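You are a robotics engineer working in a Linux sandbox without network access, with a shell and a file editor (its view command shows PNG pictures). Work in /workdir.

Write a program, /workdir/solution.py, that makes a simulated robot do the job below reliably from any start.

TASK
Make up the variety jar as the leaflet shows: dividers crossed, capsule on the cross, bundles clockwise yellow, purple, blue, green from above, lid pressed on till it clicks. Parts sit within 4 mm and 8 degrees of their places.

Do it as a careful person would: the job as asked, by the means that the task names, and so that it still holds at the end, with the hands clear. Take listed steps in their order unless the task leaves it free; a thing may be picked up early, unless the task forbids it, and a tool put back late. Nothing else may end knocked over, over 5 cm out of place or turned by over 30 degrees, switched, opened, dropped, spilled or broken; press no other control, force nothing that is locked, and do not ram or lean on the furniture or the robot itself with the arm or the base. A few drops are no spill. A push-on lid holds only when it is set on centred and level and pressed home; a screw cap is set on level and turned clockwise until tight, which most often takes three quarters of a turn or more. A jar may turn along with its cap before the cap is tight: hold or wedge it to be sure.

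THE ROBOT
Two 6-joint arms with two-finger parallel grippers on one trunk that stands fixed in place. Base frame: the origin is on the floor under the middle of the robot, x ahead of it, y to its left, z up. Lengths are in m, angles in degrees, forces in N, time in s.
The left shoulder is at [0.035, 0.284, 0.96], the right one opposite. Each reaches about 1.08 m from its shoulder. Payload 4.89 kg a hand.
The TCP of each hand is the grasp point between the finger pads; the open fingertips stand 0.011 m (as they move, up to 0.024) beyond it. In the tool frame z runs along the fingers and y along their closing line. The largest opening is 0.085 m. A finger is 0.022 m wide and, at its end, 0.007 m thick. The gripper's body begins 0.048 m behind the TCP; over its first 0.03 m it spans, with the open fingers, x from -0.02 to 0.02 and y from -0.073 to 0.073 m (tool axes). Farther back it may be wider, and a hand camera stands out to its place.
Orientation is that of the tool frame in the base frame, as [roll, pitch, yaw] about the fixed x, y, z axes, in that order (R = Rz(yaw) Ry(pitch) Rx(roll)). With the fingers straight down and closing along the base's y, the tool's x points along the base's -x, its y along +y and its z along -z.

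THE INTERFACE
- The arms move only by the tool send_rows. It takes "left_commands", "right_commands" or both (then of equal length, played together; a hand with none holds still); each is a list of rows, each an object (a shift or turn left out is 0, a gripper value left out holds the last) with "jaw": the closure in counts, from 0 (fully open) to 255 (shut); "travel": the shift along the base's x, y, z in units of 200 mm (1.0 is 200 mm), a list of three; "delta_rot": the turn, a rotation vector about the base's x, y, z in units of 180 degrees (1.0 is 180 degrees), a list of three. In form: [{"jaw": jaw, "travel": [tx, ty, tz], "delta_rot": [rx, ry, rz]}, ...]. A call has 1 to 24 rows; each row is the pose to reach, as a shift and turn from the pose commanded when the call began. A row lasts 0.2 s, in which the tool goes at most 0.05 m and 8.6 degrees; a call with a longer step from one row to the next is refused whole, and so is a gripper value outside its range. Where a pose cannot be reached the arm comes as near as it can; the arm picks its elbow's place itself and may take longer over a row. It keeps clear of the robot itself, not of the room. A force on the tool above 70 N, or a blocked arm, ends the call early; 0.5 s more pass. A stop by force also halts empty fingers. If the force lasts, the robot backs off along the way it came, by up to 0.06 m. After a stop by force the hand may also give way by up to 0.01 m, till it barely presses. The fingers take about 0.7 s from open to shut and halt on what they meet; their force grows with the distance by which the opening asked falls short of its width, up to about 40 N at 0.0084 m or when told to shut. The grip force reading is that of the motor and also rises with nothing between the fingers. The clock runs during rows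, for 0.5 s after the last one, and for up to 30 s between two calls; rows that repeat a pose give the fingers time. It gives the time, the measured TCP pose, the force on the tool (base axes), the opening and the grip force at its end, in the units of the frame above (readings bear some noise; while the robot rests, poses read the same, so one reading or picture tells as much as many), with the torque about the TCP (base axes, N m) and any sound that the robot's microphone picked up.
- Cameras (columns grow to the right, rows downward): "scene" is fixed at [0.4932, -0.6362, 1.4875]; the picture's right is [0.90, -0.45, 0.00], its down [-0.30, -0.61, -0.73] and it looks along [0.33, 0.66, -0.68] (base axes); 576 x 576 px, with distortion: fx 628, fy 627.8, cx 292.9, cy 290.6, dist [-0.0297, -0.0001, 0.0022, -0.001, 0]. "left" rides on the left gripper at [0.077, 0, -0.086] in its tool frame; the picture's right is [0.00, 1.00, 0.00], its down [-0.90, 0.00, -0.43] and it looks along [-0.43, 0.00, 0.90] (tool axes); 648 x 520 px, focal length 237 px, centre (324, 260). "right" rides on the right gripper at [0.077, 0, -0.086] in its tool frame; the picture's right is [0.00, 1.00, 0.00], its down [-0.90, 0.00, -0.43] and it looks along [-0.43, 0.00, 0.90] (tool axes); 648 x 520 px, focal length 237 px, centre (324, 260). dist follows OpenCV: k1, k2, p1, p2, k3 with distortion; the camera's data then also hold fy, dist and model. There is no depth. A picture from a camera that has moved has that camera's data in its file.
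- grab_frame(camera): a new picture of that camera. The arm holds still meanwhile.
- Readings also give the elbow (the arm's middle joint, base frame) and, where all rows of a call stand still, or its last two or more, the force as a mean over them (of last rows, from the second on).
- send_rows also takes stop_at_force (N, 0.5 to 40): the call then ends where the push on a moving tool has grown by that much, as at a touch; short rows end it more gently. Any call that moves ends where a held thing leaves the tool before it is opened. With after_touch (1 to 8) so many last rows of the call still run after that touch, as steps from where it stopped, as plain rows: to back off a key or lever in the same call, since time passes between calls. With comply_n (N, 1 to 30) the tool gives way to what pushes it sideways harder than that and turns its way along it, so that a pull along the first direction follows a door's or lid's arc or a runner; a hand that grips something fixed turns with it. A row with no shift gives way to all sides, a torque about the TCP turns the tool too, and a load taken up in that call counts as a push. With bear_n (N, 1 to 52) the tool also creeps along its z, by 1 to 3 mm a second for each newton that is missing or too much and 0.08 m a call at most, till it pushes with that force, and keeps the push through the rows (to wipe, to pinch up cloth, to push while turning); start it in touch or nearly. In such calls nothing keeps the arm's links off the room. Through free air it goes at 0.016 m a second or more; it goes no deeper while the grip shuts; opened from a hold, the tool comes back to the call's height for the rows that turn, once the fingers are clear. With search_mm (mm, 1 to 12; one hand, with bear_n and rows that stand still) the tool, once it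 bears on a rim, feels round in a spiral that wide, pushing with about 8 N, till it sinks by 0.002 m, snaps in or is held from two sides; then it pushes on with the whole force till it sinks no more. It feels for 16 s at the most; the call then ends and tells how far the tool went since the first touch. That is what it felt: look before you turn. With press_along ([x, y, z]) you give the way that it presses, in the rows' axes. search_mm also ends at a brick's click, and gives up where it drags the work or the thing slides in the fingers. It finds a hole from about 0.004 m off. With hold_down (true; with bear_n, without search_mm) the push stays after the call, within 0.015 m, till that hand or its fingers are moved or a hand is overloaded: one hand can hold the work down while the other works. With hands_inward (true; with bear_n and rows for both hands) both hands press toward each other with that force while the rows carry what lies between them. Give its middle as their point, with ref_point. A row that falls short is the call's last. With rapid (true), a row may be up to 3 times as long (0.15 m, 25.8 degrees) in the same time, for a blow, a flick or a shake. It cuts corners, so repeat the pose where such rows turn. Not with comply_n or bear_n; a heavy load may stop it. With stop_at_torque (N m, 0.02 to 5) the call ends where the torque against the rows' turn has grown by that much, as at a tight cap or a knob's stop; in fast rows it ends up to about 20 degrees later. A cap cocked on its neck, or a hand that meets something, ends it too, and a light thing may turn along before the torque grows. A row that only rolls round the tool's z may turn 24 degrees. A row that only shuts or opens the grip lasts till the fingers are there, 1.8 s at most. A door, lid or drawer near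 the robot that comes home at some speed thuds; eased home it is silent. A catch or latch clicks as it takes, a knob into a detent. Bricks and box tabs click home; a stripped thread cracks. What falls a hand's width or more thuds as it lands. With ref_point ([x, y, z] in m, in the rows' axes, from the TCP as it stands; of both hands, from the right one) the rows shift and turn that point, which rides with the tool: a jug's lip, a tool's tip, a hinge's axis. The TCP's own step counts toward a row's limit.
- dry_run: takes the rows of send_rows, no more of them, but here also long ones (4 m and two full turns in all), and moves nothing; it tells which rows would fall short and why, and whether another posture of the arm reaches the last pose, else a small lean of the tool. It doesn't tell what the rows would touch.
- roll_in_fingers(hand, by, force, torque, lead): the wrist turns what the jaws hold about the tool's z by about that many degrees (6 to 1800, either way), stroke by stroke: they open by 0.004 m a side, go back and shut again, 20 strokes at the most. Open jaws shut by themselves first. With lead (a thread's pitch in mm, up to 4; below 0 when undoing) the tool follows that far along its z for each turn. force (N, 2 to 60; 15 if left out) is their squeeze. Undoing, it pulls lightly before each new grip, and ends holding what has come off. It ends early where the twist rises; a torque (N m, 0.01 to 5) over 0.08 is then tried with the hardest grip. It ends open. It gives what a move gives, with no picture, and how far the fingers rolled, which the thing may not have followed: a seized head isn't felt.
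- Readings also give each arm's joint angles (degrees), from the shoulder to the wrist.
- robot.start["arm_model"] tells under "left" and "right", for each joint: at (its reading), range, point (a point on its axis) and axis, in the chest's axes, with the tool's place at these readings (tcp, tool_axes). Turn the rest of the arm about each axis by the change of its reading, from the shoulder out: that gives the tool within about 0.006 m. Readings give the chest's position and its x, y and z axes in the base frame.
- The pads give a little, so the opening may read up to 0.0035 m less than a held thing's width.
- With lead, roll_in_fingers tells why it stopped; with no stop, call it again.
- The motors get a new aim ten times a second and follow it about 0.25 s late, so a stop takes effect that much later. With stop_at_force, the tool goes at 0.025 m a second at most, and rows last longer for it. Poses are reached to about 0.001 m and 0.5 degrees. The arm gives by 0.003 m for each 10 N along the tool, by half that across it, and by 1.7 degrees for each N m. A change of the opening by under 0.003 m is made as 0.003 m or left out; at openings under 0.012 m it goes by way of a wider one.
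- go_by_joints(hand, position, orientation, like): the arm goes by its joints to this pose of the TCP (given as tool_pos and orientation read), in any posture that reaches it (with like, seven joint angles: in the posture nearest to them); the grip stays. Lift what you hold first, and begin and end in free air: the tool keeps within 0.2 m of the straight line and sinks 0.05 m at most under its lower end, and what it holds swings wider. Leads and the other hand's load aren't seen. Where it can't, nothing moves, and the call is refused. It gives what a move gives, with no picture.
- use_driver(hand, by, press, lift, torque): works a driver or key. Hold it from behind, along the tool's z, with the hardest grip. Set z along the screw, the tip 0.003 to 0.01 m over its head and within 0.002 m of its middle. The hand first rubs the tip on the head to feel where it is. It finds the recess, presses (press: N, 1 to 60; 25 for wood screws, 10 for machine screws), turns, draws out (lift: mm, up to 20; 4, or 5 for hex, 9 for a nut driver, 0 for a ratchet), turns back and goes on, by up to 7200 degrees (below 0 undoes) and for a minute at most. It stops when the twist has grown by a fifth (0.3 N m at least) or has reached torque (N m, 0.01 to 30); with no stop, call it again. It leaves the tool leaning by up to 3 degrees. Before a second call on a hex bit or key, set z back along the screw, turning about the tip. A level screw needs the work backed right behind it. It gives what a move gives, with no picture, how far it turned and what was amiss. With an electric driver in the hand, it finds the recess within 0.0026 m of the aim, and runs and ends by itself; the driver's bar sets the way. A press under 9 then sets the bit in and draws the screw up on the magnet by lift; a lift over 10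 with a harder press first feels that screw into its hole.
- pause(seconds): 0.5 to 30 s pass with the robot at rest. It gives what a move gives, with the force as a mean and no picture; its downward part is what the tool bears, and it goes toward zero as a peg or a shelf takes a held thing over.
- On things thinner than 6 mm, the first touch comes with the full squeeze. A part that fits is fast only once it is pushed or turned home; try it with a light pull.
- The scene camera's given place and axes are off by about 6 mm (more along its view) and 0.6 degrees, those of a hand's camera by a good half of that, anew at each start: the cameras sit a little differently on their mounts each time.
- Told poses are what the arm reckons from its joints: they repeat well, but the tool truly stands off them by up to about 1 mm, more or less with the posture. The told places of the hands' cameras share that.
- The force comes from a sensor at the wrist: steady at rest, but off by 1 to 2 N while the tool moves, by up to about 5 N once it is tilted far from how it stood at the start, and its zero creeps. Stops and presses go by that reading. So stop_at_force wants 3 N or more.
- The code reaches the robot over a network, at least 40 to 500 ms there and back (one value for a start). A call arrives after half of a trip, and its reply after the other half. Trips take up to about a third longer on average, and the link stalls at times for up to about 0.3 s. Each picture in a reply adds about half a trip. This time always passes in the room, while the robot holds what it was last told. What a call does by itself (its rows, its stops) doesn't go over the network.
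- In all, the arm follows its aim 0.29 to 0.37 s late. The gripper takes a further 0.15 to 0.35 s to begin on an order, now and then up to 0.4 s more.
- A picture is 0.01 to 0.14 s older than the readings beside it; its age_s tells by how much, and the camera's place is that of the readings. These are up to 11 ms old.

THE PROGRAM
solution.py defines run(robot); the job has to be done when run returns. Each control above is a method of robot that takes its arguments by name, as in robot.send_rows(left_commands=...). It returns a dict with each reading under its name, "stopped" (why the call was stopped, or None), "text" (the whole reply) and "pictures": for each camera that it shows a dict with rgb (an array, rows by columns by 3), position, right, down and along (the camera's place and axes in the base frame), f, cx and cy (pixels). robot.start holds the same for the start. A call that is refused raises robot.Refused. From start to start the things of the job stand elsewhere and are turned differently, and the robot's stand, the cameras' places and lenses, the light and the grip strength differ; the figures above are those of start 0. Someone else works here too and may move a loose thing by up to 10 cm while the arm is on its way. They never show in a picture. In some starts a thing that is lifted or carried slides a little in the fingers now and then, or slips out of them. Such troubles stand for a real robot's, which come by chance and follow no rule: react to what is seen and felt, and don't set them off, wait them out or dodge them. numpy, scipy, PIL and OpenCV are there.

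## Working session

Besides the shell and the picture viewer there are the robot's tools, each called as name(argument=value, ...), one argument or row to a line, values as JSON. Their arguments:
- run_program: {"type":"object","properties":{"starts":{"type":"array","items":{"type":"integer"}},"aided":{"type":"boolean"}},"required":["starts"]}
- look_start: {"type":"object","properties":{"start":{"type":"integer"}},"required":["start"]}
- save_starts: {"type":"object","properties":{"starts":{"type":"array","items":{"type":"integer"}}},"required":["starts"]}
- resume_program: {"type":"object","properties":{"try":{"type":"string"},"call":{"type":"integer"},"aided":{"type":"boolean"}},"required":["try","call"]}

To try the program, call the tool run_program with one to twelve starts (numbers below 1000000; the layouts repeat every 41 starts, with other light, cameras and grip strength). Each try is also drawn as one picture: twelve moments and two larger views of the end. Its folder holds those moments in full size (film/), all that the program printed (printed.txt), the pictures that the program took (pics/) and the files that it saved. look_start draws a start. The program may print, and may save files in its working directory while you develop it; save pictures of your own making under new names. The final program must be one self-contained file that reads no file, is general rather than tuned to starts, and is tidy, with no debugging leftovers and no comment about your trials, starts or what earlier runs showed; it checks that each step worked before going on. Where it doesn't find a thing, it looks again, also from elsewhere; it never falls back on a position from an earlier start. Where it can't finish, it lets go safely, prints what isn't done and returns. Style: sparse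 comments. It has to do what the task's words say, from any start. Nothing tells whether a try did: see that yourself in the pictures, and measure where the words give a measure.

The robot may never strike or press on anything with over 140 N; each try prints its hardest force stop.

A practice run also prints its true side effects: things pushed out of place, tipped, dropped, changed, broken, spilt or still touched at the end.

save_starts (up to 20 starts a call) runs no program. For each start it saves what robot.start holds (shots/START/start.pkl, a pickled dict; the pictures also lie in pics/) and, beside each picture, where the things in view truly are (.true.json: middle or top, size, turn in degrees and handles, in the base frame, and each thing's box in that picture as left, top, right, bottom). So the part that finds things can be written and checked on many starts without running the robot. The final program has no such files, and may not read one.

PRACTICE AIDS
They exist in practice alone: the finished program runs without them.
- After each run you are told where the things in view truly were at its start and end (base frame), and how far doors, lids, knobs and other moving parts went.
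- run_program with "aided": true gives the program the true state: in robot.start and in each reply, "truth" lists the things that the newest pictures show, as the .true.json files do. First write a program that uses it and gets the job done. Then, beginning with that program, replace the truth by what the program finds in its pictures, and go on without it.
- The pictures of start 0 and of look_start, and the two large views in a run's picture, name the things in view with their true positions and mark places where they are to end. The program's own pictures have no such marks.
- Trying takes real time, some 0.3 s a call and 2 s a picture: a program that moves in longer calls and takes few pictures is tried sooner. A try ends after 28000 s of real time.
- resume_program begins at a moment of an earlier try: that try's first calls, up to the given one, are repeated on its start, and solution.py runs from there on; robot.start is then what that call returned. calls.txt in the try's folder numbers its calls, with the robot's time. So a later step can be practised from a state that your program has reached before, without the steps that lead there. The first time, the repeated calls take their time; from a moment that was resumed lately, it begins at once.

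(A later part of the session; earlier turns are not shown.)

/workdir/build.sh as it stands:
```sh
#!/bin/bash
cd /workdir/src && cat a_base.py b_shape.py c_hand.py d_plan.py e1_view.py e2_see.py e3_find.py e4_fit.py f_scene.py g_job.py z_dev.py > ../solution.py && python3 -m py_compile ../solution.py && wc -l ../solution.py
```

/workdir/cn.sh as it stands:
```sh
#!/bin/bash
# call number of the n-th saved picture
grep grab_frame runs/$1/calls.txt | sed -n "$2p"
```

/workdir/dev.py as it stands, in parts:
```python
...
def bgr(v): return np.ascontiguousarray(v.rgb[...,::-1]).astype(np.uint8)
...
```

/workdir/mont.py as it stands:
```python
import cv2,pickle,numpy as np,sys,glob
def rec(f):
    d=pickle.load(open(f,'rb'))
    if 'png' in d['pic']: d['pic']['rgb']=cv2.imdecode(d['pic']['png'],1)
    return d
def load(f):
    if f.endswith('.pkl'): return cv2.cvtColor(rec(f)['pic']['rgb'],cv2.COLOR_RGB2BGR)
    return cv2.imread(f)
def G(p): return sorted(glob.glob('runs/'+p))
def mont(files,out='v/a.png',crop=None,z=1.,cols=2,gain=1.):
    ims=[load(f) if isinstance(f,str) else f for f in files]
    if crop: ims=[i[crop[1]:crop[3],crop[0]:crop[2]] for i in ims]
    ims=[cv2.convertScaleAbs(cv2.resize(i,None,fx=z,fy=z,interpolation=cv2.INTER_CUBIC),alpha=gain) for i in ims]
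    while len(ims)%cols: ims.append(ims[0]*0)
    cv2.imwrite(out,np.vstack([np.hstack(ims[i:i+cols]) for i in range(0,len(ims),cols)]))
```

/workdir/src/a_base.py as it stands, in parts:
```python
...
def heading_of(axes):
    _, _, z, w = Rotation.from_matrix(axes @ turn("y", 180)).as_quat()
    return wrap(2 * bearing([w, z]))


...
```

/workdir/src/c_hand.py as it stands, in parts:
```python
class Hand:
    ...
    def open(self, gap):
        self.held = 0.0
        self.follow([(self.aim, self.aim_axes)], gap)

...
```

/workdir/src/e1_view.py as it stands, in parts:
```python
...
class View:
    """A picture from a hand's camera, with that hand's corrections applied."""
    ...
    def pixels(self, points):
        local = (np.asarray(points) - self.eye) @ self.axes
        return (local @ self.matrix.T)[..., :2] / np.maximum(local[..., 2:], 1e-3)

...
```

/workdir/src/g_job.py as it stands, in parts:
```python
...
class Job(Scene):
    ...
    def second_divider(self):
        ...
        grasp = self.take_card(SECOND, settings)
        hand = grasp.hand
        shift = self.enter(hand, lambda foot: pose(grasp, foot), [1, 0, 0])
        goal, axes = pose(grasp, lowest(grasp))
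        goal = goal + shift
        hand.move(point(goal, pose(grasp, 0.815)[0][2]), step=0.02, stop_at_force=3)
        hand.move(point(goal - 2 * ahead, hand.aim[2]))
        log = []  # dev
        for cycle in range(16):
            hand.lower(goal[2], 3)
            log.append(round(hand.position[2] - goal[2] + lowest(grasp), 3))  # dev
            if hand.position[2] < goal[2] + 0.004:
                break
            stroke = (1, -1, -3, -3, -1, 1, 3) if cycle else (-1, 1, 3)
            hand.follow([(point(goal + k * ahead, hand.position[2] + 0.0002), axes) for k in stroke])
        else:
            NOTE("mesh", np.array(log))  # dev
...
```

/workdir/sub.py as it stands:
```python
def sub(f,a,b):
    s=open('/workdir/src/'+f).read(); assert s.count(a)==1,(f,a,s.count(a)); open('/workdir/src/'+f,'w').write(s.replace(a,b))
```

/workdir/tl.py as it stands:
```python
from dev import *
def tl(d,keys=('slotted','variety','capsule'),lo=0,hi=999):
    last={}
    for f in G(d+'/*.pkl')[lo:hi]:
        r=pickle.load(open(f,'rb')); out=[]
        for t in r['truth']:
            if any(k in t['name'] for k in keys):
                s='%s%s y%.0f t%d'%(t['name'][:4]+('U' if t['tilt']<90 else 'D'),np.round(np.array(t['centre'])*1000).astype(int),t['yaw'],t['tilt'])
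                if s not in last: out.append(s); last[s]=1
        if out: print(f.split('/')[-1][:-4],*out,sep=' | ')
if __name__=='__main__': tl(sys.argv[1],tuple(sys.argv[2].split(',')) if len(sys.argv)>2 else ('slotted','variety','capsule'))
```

run_program(
  starts=[37,78,119,160],
  aided=true,
)

```text
start 37: the program ran to its end; ended at 473 s after 242 calls; force stops 0; side effects: none; picture: runs/086_start37/film.png
truly, at the start (base frame, m): slotted divider middle [0.816, 0.134, 0.798], turned -92.0 degrees; slotted divider middle [0.876, 0.132, 0.798], turned -92.0 degrees; drying capsule middle [0.75, 0.236, 0.752], turned -175.0 degrees; small bundle middle [0.854, -0.336, 0.799], turned -130.0 degrees; small bundle middle [0.81, -0.216, 0.799], turned -118.0 degrees; small bundle middle [0.772, -0.298, 0.799], turned -106.0 degrees; small bundle middle [0.891, -0.254, 0.799], turned -94.0 degrees; knobbed copper lid middle [1.046, 0.342, 0.757], turned -19.0 degrees; bundle tray middle [0.832, -0.276, 0.748], turned -115.0 degrees; variety jar middle [0.875, -0.02, 0.817], turned -90.0 degrees; divider stand middle [0.846, 0.133, 0.755], turned -92.0 degrees
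truly, at the end (base frame, m): slotted divider middle [0.874, -0.02, 0.8], turned -90.0 degrees; slotted divider middle [0.874, -0.02, 0.8], turned 0.0 degrees; small bundle middle [0.853, 0.003, 0.805], turned -95.0 degrees; small bundle middle [0.852, -0.041, 0.805], turned -128.0 degrees; small bundle middle [0.896, 0.004, 0.805], turned -81.0 degrees; knobbed copper lid middle [0.874, -0.02, 0.894], turned -19.0 degrees
mesh 4; peck 0 [0. 0.] slide 1 sunk 10.6; lidgrasp left 25 0 0; 1.1; lid [0. 0.] 19 -0.4;

start 78: the program ran to its end; ended at 512 s after 243 calls; force stops 0; side effects: none; picture: runs/086_start78/film.png
truly, at the start (base frame, m): slotted divider middle [0.816, 0.134, 0.798], turned -92.0 degrees; slotted divider middle [0.876, 0.132, 0.798], turned -92.0 degrees; drying capsule middle [0.75, 0.236, 0.752], turned -175.0 degrees; small bundle middle [0.854, -0.336, 0.799], turned -130.0 degrees; small bundle middle [0.81, -0.216, 0.799], turned -118.0 degrees; small bundle middle [0.772, -0.298, 0.799], turned -106.0 degrees; small bundle middle [0.891, -0.254, 0.799], turned -94.0 degrees; knobbed copper lid middle [1.046, 0.342, 0.757], turned -19.0 degrees; divider stand middle [0.846, 0.133, 0.755], turned -92.0 degrees; variety jar middle [0.875, -0.02, 0.817], turned -90.0 degrees
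truly, at the end (base frame, m): slotted divider middle [0.875, -0.019, 0.8], turned -90.0 degrees; slotted divider middle [0.875, -0.019, 0.8], turned 0.0 degrees; small bundle middle [0.853, 0.002, 0.805], turned -97.0 degrees; small bundle middle [0.852, -0.041, 0.805], turned -120.0 degrees; small bundle middle [0.897, -0.042, 0.805], turned -84.0 degrees; knobbed copper lid middle [0.874, -0.019, 0.894], turned -19.0 degrees
mesh 4; peck 0 [0. 0.] slide 1 sunk 10.2; lidgrasp left 25 0 0; 1.1; lid [0. 0.] 19 -0.1;

start 119: the program ran to its end; ended at 528 s after 242 calls; force stops 0; side effects: none; picture: runs/086_start119/film.png
truly, at the start (base frame, m): slotted divider middle [0.816, 0.134, 0.798], turned -92.0 degrees; slotted divider middle [0.876, 0.132, 0.798], turned -92.0 degrees; drying capsule middle [0.75, 0.236, 0.752], turned -175.0 degrees; small bundle middle [0.854, -0.336, 0.799], turned -130.0 degrees; small bundle middle [0.81, -0.216, 0.799], turned -118.0 degrees; small bundle middle [0.772, -0.298, 0.799], turned -106.0 degrees; small bundle middle [0.891, -0.254, 0.799], turned -94.0 degrees; knobbed copper lid middle [1.046, 0.342, 0.757], turned -19.0 degrees; bundle tray middle [0.832, -0.276, 0.748], turned -115.0 degrees; variety jar middle [0.875, -0.02, 0.817], turned -90.0 degrees; divider stand middle [0.846, 0.133, 0.755], turned -92.0 degrees
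truly, at the end (base frame, m): slotted divider middle [0.874, -0.019, 0.8], turned -90.0 degrees; small bundle middle [0.853, 0.004, 0.805], turned -96.0 degrees; small bundle middle [0.852, -0.041, 0.805], turned -127.0 degrees; small bundle middle [0.896, 0.004, 0.805], turned -36.0 degrees; knobbed copper lid middle [0.874, -0.02, 0.894], turned -19.0 degrees
mesh 4; peck 0 [0. 0.] slide 1 sunk 10.3; lidgrasp left 25 0 0; 1.6; lid [0. 0.] 19 -0.0;

start 160: the program ran to its end; ended at 610 s after 283 calls; force stops 0; side effects: gj capsule on the floor; picture: runs/086_start160/film.png
truly, at the start (base frame, m): slotted divider middle [0.816, 0.134, 0.798], turned -92.0 degrees; slotted divider middle [0.876, 0.132, 0.798], turned -92.0 degrees; drying capsule middle [0.75, 0.236, 0.752], turned -175.0 degrees; small bundle middle [0.854, -0.336, 0.799], turned -130.0 degrees; small bundle middle [0.81, -0.216, 0.799], turned -118.0 degrees; small bundle middle [0.772, -0.298, 0.799], turned -106.0 degrees; small bundle middle [0.891, -0.254, 0.799], turned -94.0 degrees; knobbed copper lid middle [1.046, 0.342, 0.757], turned -19.0 degrees; divider stand middle [0.846, 0.133, 0.755], turned -92.0 degrees
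truly, at the end (base frame, m): slotted divider middle [0.874, -0.02, 0.8], turned -90.0 degrees; slotted divider middle [0.874, -0.02, 0.8], turned 0.0 degrees; small bundle middle [0.854, -0.336, 0.799], turned -130.0 degrees; small bundle middle [0.81, -0.216, 0.799], turned -118.0 degrees; small bundle middle [0.772, -0.298, 0.799], turned -106.0 degrees; small bundle middle [0.891, -0.254, 0.799], turned -94.0 degrees; knobbed copper lid middle [1.046, 0.342, 0.757], turned -19.0 degrees
mesh [0.806 0.807 0.806 0.806 0.806 0.806 0.806 0.806 0.805 0.805 0.805 0.805
 0.805 0.798 0.796 0.792]; slot-down divider: the slots do not mesh
812 132 775 b178 t2; scoop right 90 15 0 0.015; mesh 12;    ! left stopped in row 4 (left hand): the held thing left the tool; th [0.746 0.234 0.938] 0.0 t 386.2
capsule: it slipped out of the fingers
   heard thud, thud 387.3
capsule: it was not found
capsule: it was not found
capsule: it was not found
capsule: it was not found
capsule: it was not found
capsule: it was not found
capsule: it was not found
Stopped (too many attempts). Not done: capsule, purple, blue, green, yellow, lid
```

```bash
cd /workdir && python3 tl.py 086_start160 | cut -c1-200 | head -30; python3 - <<'E'
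from dev import *
for f in G('086_start160/*.pkl')[20:50]:
    r=pickle.load(open(f,'rb'))
    if 'over' in f or 'grip' in f: print(f[-26:], r['p'], round(heading_of(r['R'])), np.round(r['R'][:,2],2), r['gap'])
E
```

```text
001_left_survey | slotU[816 134 798] y-92 t2 | slotD[876 132 798] y-92 t178 | dryiU[750 236 752] y-175 t0
002_left_survey | variU[875 -20 817] y-90 t0
020_left_grip_slot-up | slotU[815 134 798] y-92 t1 | slotD[870 132 798] y-92 t178
021_left_over | slotU[864 -19 962] y-90 t11 | slotD[869 132 798] y-92 t178
022_left_inside | slotU[870 -19 799] y-90 t12 | variU[875 -19 817] y-90 t0
026_left_grip_slot-down | slotD[866 132 798] y-92 t180
027_left_over | slotD[875 -19 956] y0 t178
028_left_inside | slotU[871 -19 800] y-92 t11 | slotD[812 133 771] y-92 t90 | variU[877 -20 817] y-88 t0
039_right_scoop | slotD[823 132 794] y-92 t119
040_right_over | slotD[876 -21 964] y0 t180
041_right_inside | slotU[874 -20 800] y-90 t1 | slotD[874 -20 800] y0 t180 | variU[875 -21 817] y-87 t0
047_left_grip_capsule | dryiU[750 235 752] y-175 t0
048_left_inside | dryiD[726 209  12] y-45 t180
start160/021_left_over.pkl [ 0.85 -0.02  1.02] 90 [ 0.2  -0.09 -0.98] 0.0021
26_left_grip_slot-down.pkl [0.87 0.13 0.85] -92 [-0.02 -0.34 -0.94] 0.0021
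start160/027_left_over.pkl [ 0.87 -0.02  1.01] 0 [ 0.34  0.   -0.94] 0.0021
tart160/040_right_over.pkl [ 0.87 -0.02  1.02] 0 [ 0.26 -0.   -0.97] 0.0021
/047_left_grip_capsule.pkl [0.75 0.23 0.78] 0 [ 0.17 -0.   -0.99] 0.0179
```

```bash
cd /workdir && cat runs/0[5-8]*/printed.txt | grep -o "mesh [0-9\[]*" | sort | uniq -c | sort -k3 -n; grep -l "mesh \[\|mesh [6-9]\|mesh 1[0-9]" runs/0[4-8]*/printed.txt; a=$(./cn.sh 086_start160 27 | cut -d' ' -f1); b=$(./cn.sh 086_start160 28 | cut -d' ' -f1); echo $a $b; ./cn.sh 086_start160 22; ./cn.sh 086_start160 40;  ./cn.sh 086_start160 41; sed -n "$a,$((a+12))p" runs/086_start160/calls.txt
```

```text
      1 mesh [0
      1 mesh 1
     15 mesh 3
     38 mesh 4
     19 mesh 5
      2 mesh 6
      1 mesh 7
      1 mesh 9
      1 mesh 12
runs/060_start94/printed.txt
runs/069_start124/printed.txt
runs/070_start27/printed.txt
runs/081_start102/printed.txt
runs/086_start160/printed.txt
69 113
56 111.8 s grab_frame
146 298.6 s grab_frame
178 348.7 s grab_frame
69 140.0 s grab_frame
70 141.0 s send_rows
71 143.2 s send_rows
72 146.2 s send_rows
73 147.1 s send_rows
74 148.4 s send_rows
75 149.7 s send_rows
76 150.7 s send_rows
77 152.9 s send_rows
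78 153.9 s send_rows
79 156.0 s send_rows
80 157.0 s send_rows
81 159.1 s send_rows
```

```bash
cd /workdir && python3 - <<'E'
from sub import sub
sub('g_job.py','for cycle in range(16):','for cycle in range(32):')
E
./build.sh
```

```text
1517 ../solution.py
```

run_program(
  starts=[71,72,73,74,75,76,77,79,80,81,160,201],
  aided=true,
)

```text
start 71: the program ran to its end; ended at 501 s after 258 calls; force stops 0; side effects: none; picture: runs/087_start71/film.png
truly, at the start (base frame, m): slotted divider middle [0.764, 0.305, 0.798], turned -108.0 degrees; slotted divider middle [0.821, 0.287, 0.798], turned -108.0 degrees; drying capsule middle [0.838, 0.029, 0.752], turned -118.0 degrees; small bundle middle [0.832, -0.214, 0.799], turned -132.0 degrees; small bundle middle [0.792, -0.093, 0.799], turned -120.0 degrees; small bundle middle [0.752, -0.174, 0.799], turned -108.0 degrees; small bundle middle [0.873, -0.134, 0.799], turned -96.0 degrees; knobbed copper lid middle [0.918, 0.491, 0.757], turned 62.0 degrees; divider stand middle [0.792, 0.296, 0.755], turned -108.0 degrees; variety jar middle [0.825, 0.13, 0.817], turned -90.0 degrees; bundle tray middle [0.812, -0.154, 0.748], turned -117.0 degrees
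truly, at the end (base frame, m): slotted divider middle [0.827, 0.129, 0.8], turned -93.0 degrees; slotted divider middle [0.827, 0.129, 0.8], turned 178.0 degrees; small bundle middle [0.804, 0.152, 0.805], turned -100.0 degrees; small bundle middle [0.805, 0.108, 0.805], turned -127.0 degrees; small bundle middle [0.847, 0.105, 0.805], turned -105.0 degrees; knobbed copper lid middle [0.827, 0.13, 0.894], turned 62.0 degrees
mesh 4; peck 0 [0. 0.] slide 0 sunk 8.6; straighten -3.0; lidgrasp left 0 0 0; 0.6; lid [0. 0.] 19 -0.6;

start 72: the program ran to its end; ended at 552 s after 266 calls; force stops 0; side effects: none; picture: runs/087_start72/film.png
truly, at the start (base frame, m): slotted divider middle [0.834, 0.302, 0.798], turned -102.0 degrees; slotted divider middle [0.893, 0.29, 0.798], turned -102.0 degrees; drying capsule middle [0.69, 0.187, 0.752], turned -68.0 degrees; small bundle middle [0.878, -0.216, 0.799], turned -107.0 degrees; small bundle middle [0.791, -0.124, 0.799], turned -95.0 degrees; small bundle middle [0.789, -0.214, 0.799], turned -83.0 degrees; small bundle middle [0.881, -0.126, 0.799], turned -71.0 degrees; knobbed copper lid middle [0.868, 0.495, 0.757], turned 145.0 degrees; bundle tray middle [0.835, -0.17, 0.748], turned -92.0 degrees
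truly, at the end (base frame, m): slotted divider middle [0.826, 0.08, 0.8], turned -90.0 degrees; slotted divider middle [0.826, 0.08, 0.8], turned 180.0 degrees; small bundle middle [0.805, 0.101, 0.805], turned -85.0 degrees; small bundle middle [0.805, 0.058, 0.805], turned -97.0 degrees; small bundle middle [0.849, 0.057, 0.805], turned -46.0 degrees; knobbed copper lid middle [0.827, 0.079, 0.894], turned 148.0 degrees
   ! left stopped in row 3 (left hand): the held thing left the tool; th [0.833 0.303 0.903] 0.0 t 102.3
slot-up divider: it slipped out of the fingers
mesh 4; peck 0 [0. 0.] slide 1 sunk 10.4; lidgrasp left 0 0 0; 0.3; lid [0. 0.] 19 -1.0;

start 73: the program ran to its end; ended at 561 s after 260 calls; force stops 0; side effects: none; picture: runs/087_start73/film.png
truly, at the start (base frame, m): slotted divider middle [0.679, 0.171, 0.798], turned -69.0 degrees; slotted divider middle [0.735, 0.193, 0.798], turned -69.0 degrees; drying capsule middle [0.934, 0.043, 0.752], turned -102.0 degrees; small bundle middle [0.878, -0.311, 0.799], turned -68.0 degrees; small bundle middle [0.752, -0.292, 0.799], turned -56.0 degrees; small bundle middle [0.806, -0.365, 0.799], turned -44.0 degrees; small bundle middle [0.825, -0.239, 0.799], turned -32.0 degrees; knobbed copper lid middle [0.958, 0.324, 0.757], turned 141.0 degrees; divider stand middle [0.707, 0.182, 0.755], turned -69.0 degrees; bundle tray middle [0.815, -0.302, 0.748], turned -53.0 degrees; variety jar middle [0.775, -0.02, 0.817], turned -90.0 degrees
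truly, at the end (base frame, m): slotted divider middle [0.777, -0.018, 0.8], turned 89.0 degrees; slotted divider middle [0.777, -0.018, 0.8], turned 0.0 degrees; small bundle middle [0.755, 0.003, 0.805], turned -69.0 degrees; small bundle middle [0.754, -0.041, 0.805], turned -56.0 degrees; small bundle middle [0.799, -0.039, 0.805], turned -33.0 degrees; knobbed copper lid middle [0.776, -0.02, 0.894], turned 140.0 degrees
   ! left stopped in row 3 (left hand): the held thing left the tool; th [0.728 0.19  0.894] 0.0 t 158.8
slot-down divider: it slipped out of the fingers
mesh 4; peck 0 [0. 0.] slide -1 sunk 9.0; lidgrasp left 5 0 0; 1.0; lid [0. 0.] 19 -1.7;

start 74: the program ran to its end; ended at 493 s after 244 calls; force stops 0; side effects: none; picture: runs/087_start74/film.png
truly, at the start (base frame, m): slotted divider middle [0.924, 0.361, 0.798], turned -110.0 degrees; slotted divider middle [0.98, 0.34, 0.798], turned -110.0 degrees; drying capsule middle [0.864, 0.524, 0.752], turned -139.0 degrees; small bundle middle [0.795, -0.198, 0.799], turned -132.0 degrees; small bundle middle [0.756, -0.077, 0.799], turned -120.0 degrees; small bundle middle [0.715, -0.157, 0.799], turned -108.0 degrees; small bundle middle [0.836, -0.117, 0.799], turned -96.0 degrees; knobbed copper lid middle [0.729, 0.289, 0.757], turned -156.0 degrees; bundle tray middle [0.775, -0.137, 0.748], turned -117.0 degrees
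truly, at the end (base frame, m): slotted divider middle [0.827, 0.13, 0.8], turned -90.0 degrees; slotted divider middle [0.827, 0.13, 0.8], turned -180.0 degrees; small bundle middle [0.805, 0.151, 0.805], turned -100.0 degrees; small bundle middle [0.805, 0.106, 0.805], turned -127.0 degrees; small bundle middle [0.85, 0.108, 0.805], turned -105.0 degrees; small bundle middle [0.849, 0.151, 0.805], turned -75.0 degrees; knobbed copper lid middle [0.826, 0.13, 0.894], turned -156.0 degrees
mesh 4; peck 0 [0. 0.] slide 2 sunk 10.8; walk [-19.706  25.406] [-2.1 -3.3] 13.0 0 0 150.0 [ 0. 21.]; lidgrasp left 0 0 0; 1.4; lid [0. 0.] 19 0.1;

start 75: the program ran to its end; ended at 487 s after 237 calls; force stops 0; side effects: none; picture: runs/087_start75/film.png
truly, at the start (base frame, m): slotted divider middle [0.717, 0.432, 0.798], turned -85.0 degrees; slotted divider middle [0.777, 0.437, 0.798], turned -85.0 degrees; drying capsule middle [0.667, 0.22, 0.752], turned 111.0 degrees; small bundle middle [0.776, -0.145, 0.799], turned -105.0 degrees; small bundle middle [0.686, -0.055, 0.799], turned -93.0 degrees; small bundle middle [0.686, -0.145, 0.799], turned -81.0 degrees; small bundle middle [0.776, -0.055, 0.799], turned -69.0 degrees; knobbed copper lid middle [0.992, 0.478, 0.757], turned 91.0 degrees; divider stand middle [0.747, 0.435, 0.755], turned -85.0 degrees; bundle tray middle [0.731, -0.1, 0.748], turned -90.0 degrees; variety jar middle [0.775, 0.13, 0.817], turned -90.0 degrees
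truly, at the end (base frame, m): slotted divider middle [0.776, 0.131, 0.8], turned 90.0 degrees; slotted divider middle [0.776, 0.131, 0.8], turned 1.0 degrees; small bundle middle [0.755, 0.151, 0.805], turned -101.0 degrees; small bundle middle [0.754, 0.109, 0.805], turned -94.0 degrees; small bundle middle [0.798, 0.109, 0.805], turned -77.0 degrees; knobbed copper lid middle [0.775, 0.13, 0.894], turned 91.0 degrees
mesh 4; peck 0 [0. 0.] slide 1 sunk 10.0; lidgrasp left 10 0 0; 1.9; lid [0. 0.] 19 -0.3;

start 76: the program ran to its end; ended at 538 s after 260 calls; force stops 0; side effects: none; picture: runs/087_start76/film.png
truly, at the start (base frame, m): slotted divider middle [0.787, 0.315, 0.798], turned -71.0 degrees; slotted divider middle [0.844, 0.334, 0.798], turned -71.0 degrees; drying capsule middle [0.785, -0.033, 0.752], turned -19.0 degrees; small bundle middle [0.916, -0.293, 0.799], turned -103.0 degrees; small bundle middle [0.822, -0.206, 0.799], turned -91.0 degrees; small bundle middle [0.826, -0.296, 0.799], turned -79.0 degrees; small bundle middle [0.912, -0.203, 0.799], turned -67.0 degrees; knobbed copper lid middle [0.689, 0.537, 0.757], turned -45.0 degrees; divider stand middle [0.816, 0.324, 0.755], turned -71.0 degrees; variety jar middle [0.775, 0.08, 0.817], turned -90.0 degrees
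truly, at the end (base frame, m): slotted divider middle [0.776, 0.08, 0.8], turned 90.0 degrees; slotted divider middle [0.776, 0.08, 0.8], turned -1.0 degrees; small bundle middle [0.755, 0.102, 0.805], turned -84.0 degrees; small bundle middle [0.753, 0.057, 0.805], turned -91.0 degrees; small bundle middle [0.799, 0.058, 0.805], turned -79.0 degrees; knobbed copper lid middle [0.775, 0.08, 0.894], turned -45.0 degrees
mesh 3; capsule: it has moved
peck 0 [0. 0.] slide 1 sunk 10.3; lidgrasp left 0 0 0; 1.1; lid [0. 0.] 19 -0.6;

start 77: the program ran to its end; ended at 593 s after 254 calls; force stops 0; side effects: none; picture: runs/087_start77/film.png
truly, at the start (base frame, m): slotted divider middle [0.745, 0.339, 0.798], turned -106.0 degrees; slotted divider middle [0.803, 0.322, 0.798], turned -106.0 degrees; drying capsule middle [0.955, 0.442, 0.752], turned 54.0 degrees; small bundle middle [0.748, -0.293, 0.799], turned -106.0 degrees; small bundle middle [0.659, -0.202, 0.799], turned -94.0 degrees; small bundle middle [0.658, -0.292, 0.799], turned -82.0 degrees; small bundle middle [0.749, -0.203, 0.799], turned -70.0 degrees; knobbed copper lid middle [0.76, 0.482, 0.757], turned -88.0 degrees; bundle tray middle [0.704, -0.248, 0.748], turned -91.0 degrees; variety jar middle [0.775, 0.08, 0.817], turned -90.0 degrees
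truly, at the end (base frame, m): slotted divider middle [0.776, 0.08, 0.8], turned -89.0 degrees; slotted divider middle [0.776, 0.079, 0.8], turned -179.0 degrees; small bundle middle [0.753, 0.102, 0.805], turned -69.0 degrees; small bundle middle [0.755, 0.057, 0.805], turned -96.0 degrees; small bundle middle [0.799, 0.057, 0.805], turned -75.0 degrees; small bundle middle [0.799, 0.102, 0.805], turned -26.0 degrees; knobbed copper lid middle [0.776, 0.08, 0.894], turned -88.0 degrees
mesh 7; peck 0 [0. 0.] slide 2 sunk 10.6; lidgrasp left 0 0 0; 1.4; lid [0. 0.] 19 -0.8;

start 79: the program ran to its end; ended at 543 s after 269 calls; force stops 0; side effects: none; picture: runs/087_start79/film.png
truly, at the start (base frame, m): slotted divider middle [0.805, 0.321, 0.798], turned -95.0 degrees; slotted divider middle [0.865, 0.317, 0.798], turned -95.0 degrees; drying capsule middle [0.749, 0.252, 0.752], turned -171.0 degrees; small bundle middle [0.865, -0.326, 0.799], turned -144.0 degrees; small bundle middle [0.852, -0.2, 0.799], turned -132.0 degrees; small bundle middle [0.795, -0.269, 0.799], turned -120.0 degrees; small bundle middle [0.922, -0.257, 0.799], turned -108.0 degrees; knobbed copper lid middle [0.926, 0.541, 0.757], turned -94.0 degrees
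truly, at the end (base frame, m): slotted divider middle [0.874, 0.081, 0.8], turned -88.0 degrees; slotted divider middle [0.875, 0.081, 0.8], turned -179.0 degrees; small bundle middle [0.853, 0.103, 0.805], turned -120.0 degrees; small bundle middle [0.853, 0.057, 0.805], turned -132.0 degrees; small bundle middle [0.897, 0.058, 0.805], turned -99.0 degrees; knobbed copper lid middle [0.876, 0.08, 0.894], turned -94.0 degrees
mesh 6; peck 0 [0. 0.] slide 3 sunk 10.9; walk [19.456 25.997] [ 1.5 -3. ] 13.0 0 0 30.0 [-30. -48.]; walk [21.364 25.353] [-0.3 -2.4] 13.0 0 0 0.0 [75. 62.]; lidgrasp left 5 0 0; 0.6; lid [0. 0.] 19 -2.5;

start 80: the program ran to its end; ended at 581 s after 257 calls; force stops 0; side effects: none; picture: runs/087_start80/film.png
truly, at the start (base frame, m): slotted divider middle [0.774, 0.277, 0.798], turned -80.0 degrees; slotted divider middle [0.833, 0.287, 0.798], turned -80.0 degrees; drying capsule middle [0.802, 0.034, 0.752], turned 79.0 degrees; small bundle middle [0.855, -0.266, 0.799], turned -119.0 degrees; small bundle middle [0.79, -0.157, 0.799], turned -107.0 degrees; small bundle middle [0.768, -0.245, 0.799], turned -95.0 degrees; small bundle middle [0.877, -0.179, 0.799], turned -83.0 degrees; knobbed copper lid middle [0.953, 0.594, 0.757], turned -150.0 degrees; divider stand middle [0.804, 0.282, 0.755], turned -80.0 degrees; variety jar middle [0.775, 0.13, 0.817], turned -90.0 degrees; bundle tray middle [0.822, -0.212, 0.748], turned -104.0 degrees
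truly, at the end (base frame, m): slotted divider middle [0.777, 0.129, 0.8], turned 88.0 degrees; slotted divider middle [0.777, 0.129, 0.8], turned -1.0 degrees; small bundle middle [0.755, 0.153, 0.805], turned -97.0 degrees; small bundle middle [0.755, 0.106, 0.805], turned -72.0 degrees; small bundle middle [0.799, 0.107, 0.805], turned -83.0 degrees; knobbed copper lid middle [0.776, 0.13, 0.894], turned -150.0 degrees
mesh 4; peck 0 [0. 0.] slide 1 sunk 10.0; walk [24.487 19.607] [-1.5  1.8] 13.1 0 0 45.0 [-60. -47.]; lidgrasp left 5 0 0; 1.5; lid [0. 0.] 30 -14.1;

start 81: the program ran to its end; ended at 468 s after 255 calls; force stops 0; side effects: none; picture: runs/087_start81/film.png
truly, at the start (base frame, m): slotted divider middle [0.742, 0.353, 0.798], turned -118.0 degrees; slotted divider middle [0.795, 0.325, 0.798], turned -118.0 degrees; drying capsule middle [0.798, 0.197, 0.752], turned 124.0 degrees; small bundle middle [0.768, -0.384, 0.799], turned -91.0 degrees; small bundle middle [0.659, -0.318, 0.799], turned -79.0 degrees; small bundle middle [0.68, -0.405, 0.799], turned -67.0 degrees; small bundle middle [0.746, -0.296, 0.799], turned -55.0 degrees; knobbed copper lid middle [0.696, 0.563, 0.757], turned -168.0 degrees; bundle tray middle [0.713, -0.351, 0.748], turned -76.0 degrees; variety jar middle [0.775, 0.03, 0.817], turned -90.0 degrees; divider stand middle [0.769, 0.339, 0.755], turned -118.0 degrees
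truly, at the end (base frame, m): slotted divider middle [0.777, 0.03, 0.8], turned -89.0 degrees; slotted divider middle [0.777, 0.03, 0.8], turned -180.0 degrees; small bundle middle [0.755, 0.053, 0.805], turned -92.0 degrees; small bundle middle [0.755, 0.008, 0.805], turned -79.0 degrees; small bundle middle [0.799, 0.008, 0.805], turned -31.0 degrees; knobbed copper lid middle [0.776, 0.03, 0.894], turned -170.0 degrees
mesh 3; capsule: it has moved
peck 0 [0. 0.] slide 7 sunk 11.2; lidgrasp left 0 0 0; -5.3; lid [0. 0.] 30 -14.6;

start 160: the program ran to its end; ended at 418 s after 187 calls; force stops 0; side effects: none; picture: runs/087_start160/film.png
truly, at the start (base frame, m): slotted divider middle [0.816, 0.134, 0.798], turned -92.0 degrees; slotted divider middle [0.876, 0.132, 0.798], turned -92.0 degrees; drying capsule middle [0.75, 0.236, 0.752], turned -175.0 degrees; small bundle middle [0.854, -0.336, 0.799], turned -130.0 degrees; small bundle middle [0.81, -0.216, 0.799], turned -118.0 degrees; small bundle middle [0.772, -0.298, 0.799], turned -106.0 degrees; small bundle middle [0.891, -0.254, 0.799], turned -94.0 degrees; knobbed copper lid middle [1.046, 0.342, 0.757], turned -19.0 degrees; divider stand middle [0.846, 0.133, 0.755], turned -92.0 degrees
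truly, at the end (base frame, m): slotted divider middle [0.875, -0.02, 0.8], turned -90.0 degrees; slotted divider middle [0.875, -0.02, 0.8], turned 0.0 degrees; drying capsule middle [0.735, 0.233, 0.749], turned -144.0 degrees; small bundle middle [0.854, -0.336, 0.799], turned -130.0 degrees; small bundle middle [0.81, -0.216, 0.799], turned -118.0 degrees; small bundle middle [0.772, -0.298, 0.799], turned -106.0 degrees; small bundle middle [0.891, -0.254, 0.799], turned -94.0 degrees; knobbed copper lid middle [1.046, 0.342, 0.757], turned -19.0 degrees
mesh 3;    ! left stopped in row 7 (left hand): the held thing left the tool; th [0.783 0.156 0.96 ] 0.0 t 192.8
   heard thud 192.8
capsule: it slipped out of the fingers
capsule: it was not found
capsule: it was not found
capsule: it was not found
capsule: it was not found
capsule: it was not found
capsule: it was not found
capsule: it was not found
Stopped (too many attempts). Not done: capsule, purple, blue, green, yellow, lid

start 201: the program ran to its end; ended at 523 s after 241 calls; force stops 0; side effects: none; picture: runs/087_start201/film.png
truly, at the start (base frame, m): slotted divider middle [0.816, 0.134, 0.798], turned -92.0 degrees; slotted divider middle [0.876, 0.132, 0.798], turned -92.0 degrees; drying capsule middle [0.75, 0.236, 0.752], turned -175.0 degrees; small bundle middle [0.854, -0.336, 0.799], turned -130.0 degrees; small bundle middle [0.81, -0.216, 0.799], turned -118.0 degrees; small bundle middle [0.772, -0.298, 0.799], turned -106.0 degrees; small bundle middle [0.891, -0.254, 0.799], turned -94.0 degrees; knobbed copper lid middle [1.046, 0.342, 0.757], turned -19.0 degrees; bundle tray middle [0.832, -0.276, 0.748], turned -115.0 degrees; divider stand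 middle [0.846, 0.133, 0.755], turned -92.0 degrees; variety jar middle [0.875, -0.02, 0.817], turned -90.0 degrees
truly, at the end (base frame, m): slotted divider middle [0.875, -0.019, 0.8], turned -90.0 degrees; slotted divider middle [0.875, -0.018, 0.8], turned -1.0 degrees; small bundle middle [0.853, 0.003, 0.805], turned -97.0 degrees; small bundle middle [0.852, -0.041, 0.805], turned -121.0 degrees; small bundle middle [0.897, -0.042, 0.805], turned -85.0 degrees; knobbed copper lid middle [0.874, -0.02, 0.894], turned -22.0 degrees
mesh 4; peck 0 [0. 0.] slide 1 sunk 10.4; lidgrasp left 25 0 0; 1.0; lid [0. 0.] 30 -10.5;
```

```bash
cd /workdir && for d in runs/07[2-5]_*; do grep -q "DROP" $d/printed.txt && grep -l "capsule\|peck\|mesh" $d/printed.txt >/dev/null && echo $d $(grep -o "\[(\[.*\]" $d/printed.txt | tr '\n' ' '); done | cut -c1-220; cat runs/0[3-8]*/printed.txt | grep -o "^[a-z -]*: it slipped\|; [a-z -]*: it slipped" | sed 's/; //' | sort | uniq -c; python3 - <<'E'
from dev import *
fs=G('087_start160/*.pkl'); out=[]
for f in fs[33:]:
    r=rec(f); t=[t for t in r['truth'] if 'capsule' in t['name']]
    if t and t[0]['centre'][2]<0.7505:
        v=View(r['pic'],types.SimpleNamespace(gap=r['gap'],position=r['p'],axes=r['R'],mount=r['mount'])); u=v.pixels(np.array(t[0]['centre'])).round().astype(int)
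        if 30<u[0]<618 and 30<u[1]<490: out.append(bgr(v)[u[1]-30:u[1]+30,u[0]-30:u[0]+30]); print(f[-24:],t[0]['centre'],t[0]['tilt'],t[0]['yaw'],end='; ') if len(out)<3 else 0
mont(out[:8],cols=4,z=5)
E
```

```text
runs/074_start142 [([1000, -138, 749], 90, -133.0)] [([711, 266, 757], 180, -108.0)]
runs/074_start144 [([1015, 107, 752], 180, -158.0)] [([888, 347, 757], 0, 131.0)]
runs/074_start145 [([919, -98, 749], 90, 179.0)] [([853, 285, 787], 0, 157.0)]
runs/074_start146 [([820, -33, 752], 180, 67.0)] [([715, 239, 757], 0, 11.0)]
runs/074_start147 [([706, -160, 749], 90, -33.0)] [([861, 261, 757], 0, 46.0)]
runs/074_start148 [([833, 308, 749], 90, -158.0)] [([880, 339, 757], 0, 19.0)]
runs/074_start149 [([801, 187, 749], 90, 76.0)] [([854, 484, 757], 0, -62.0)]
runs/074_start150 [([256, 316, 9], 90, 140.0)] [([774, 183, 777], 26, -2.0)]
runs/074_start151 [([766, -30, 762], 180, 55.0)] [([756, 131, 757], 180, -167.0)]
      3 capsule: it slipped
      3 lid: it slipped
     22 slot-down divider: it slipped
     29 slot-up divider: it slipped
t160/035_left_inside.pkl [0.735, 0.233, 0.749] 90 -144.0; t160/036_left_survey.pkl [0.735, 0.233, 0.749] 90 -144.0; 
```

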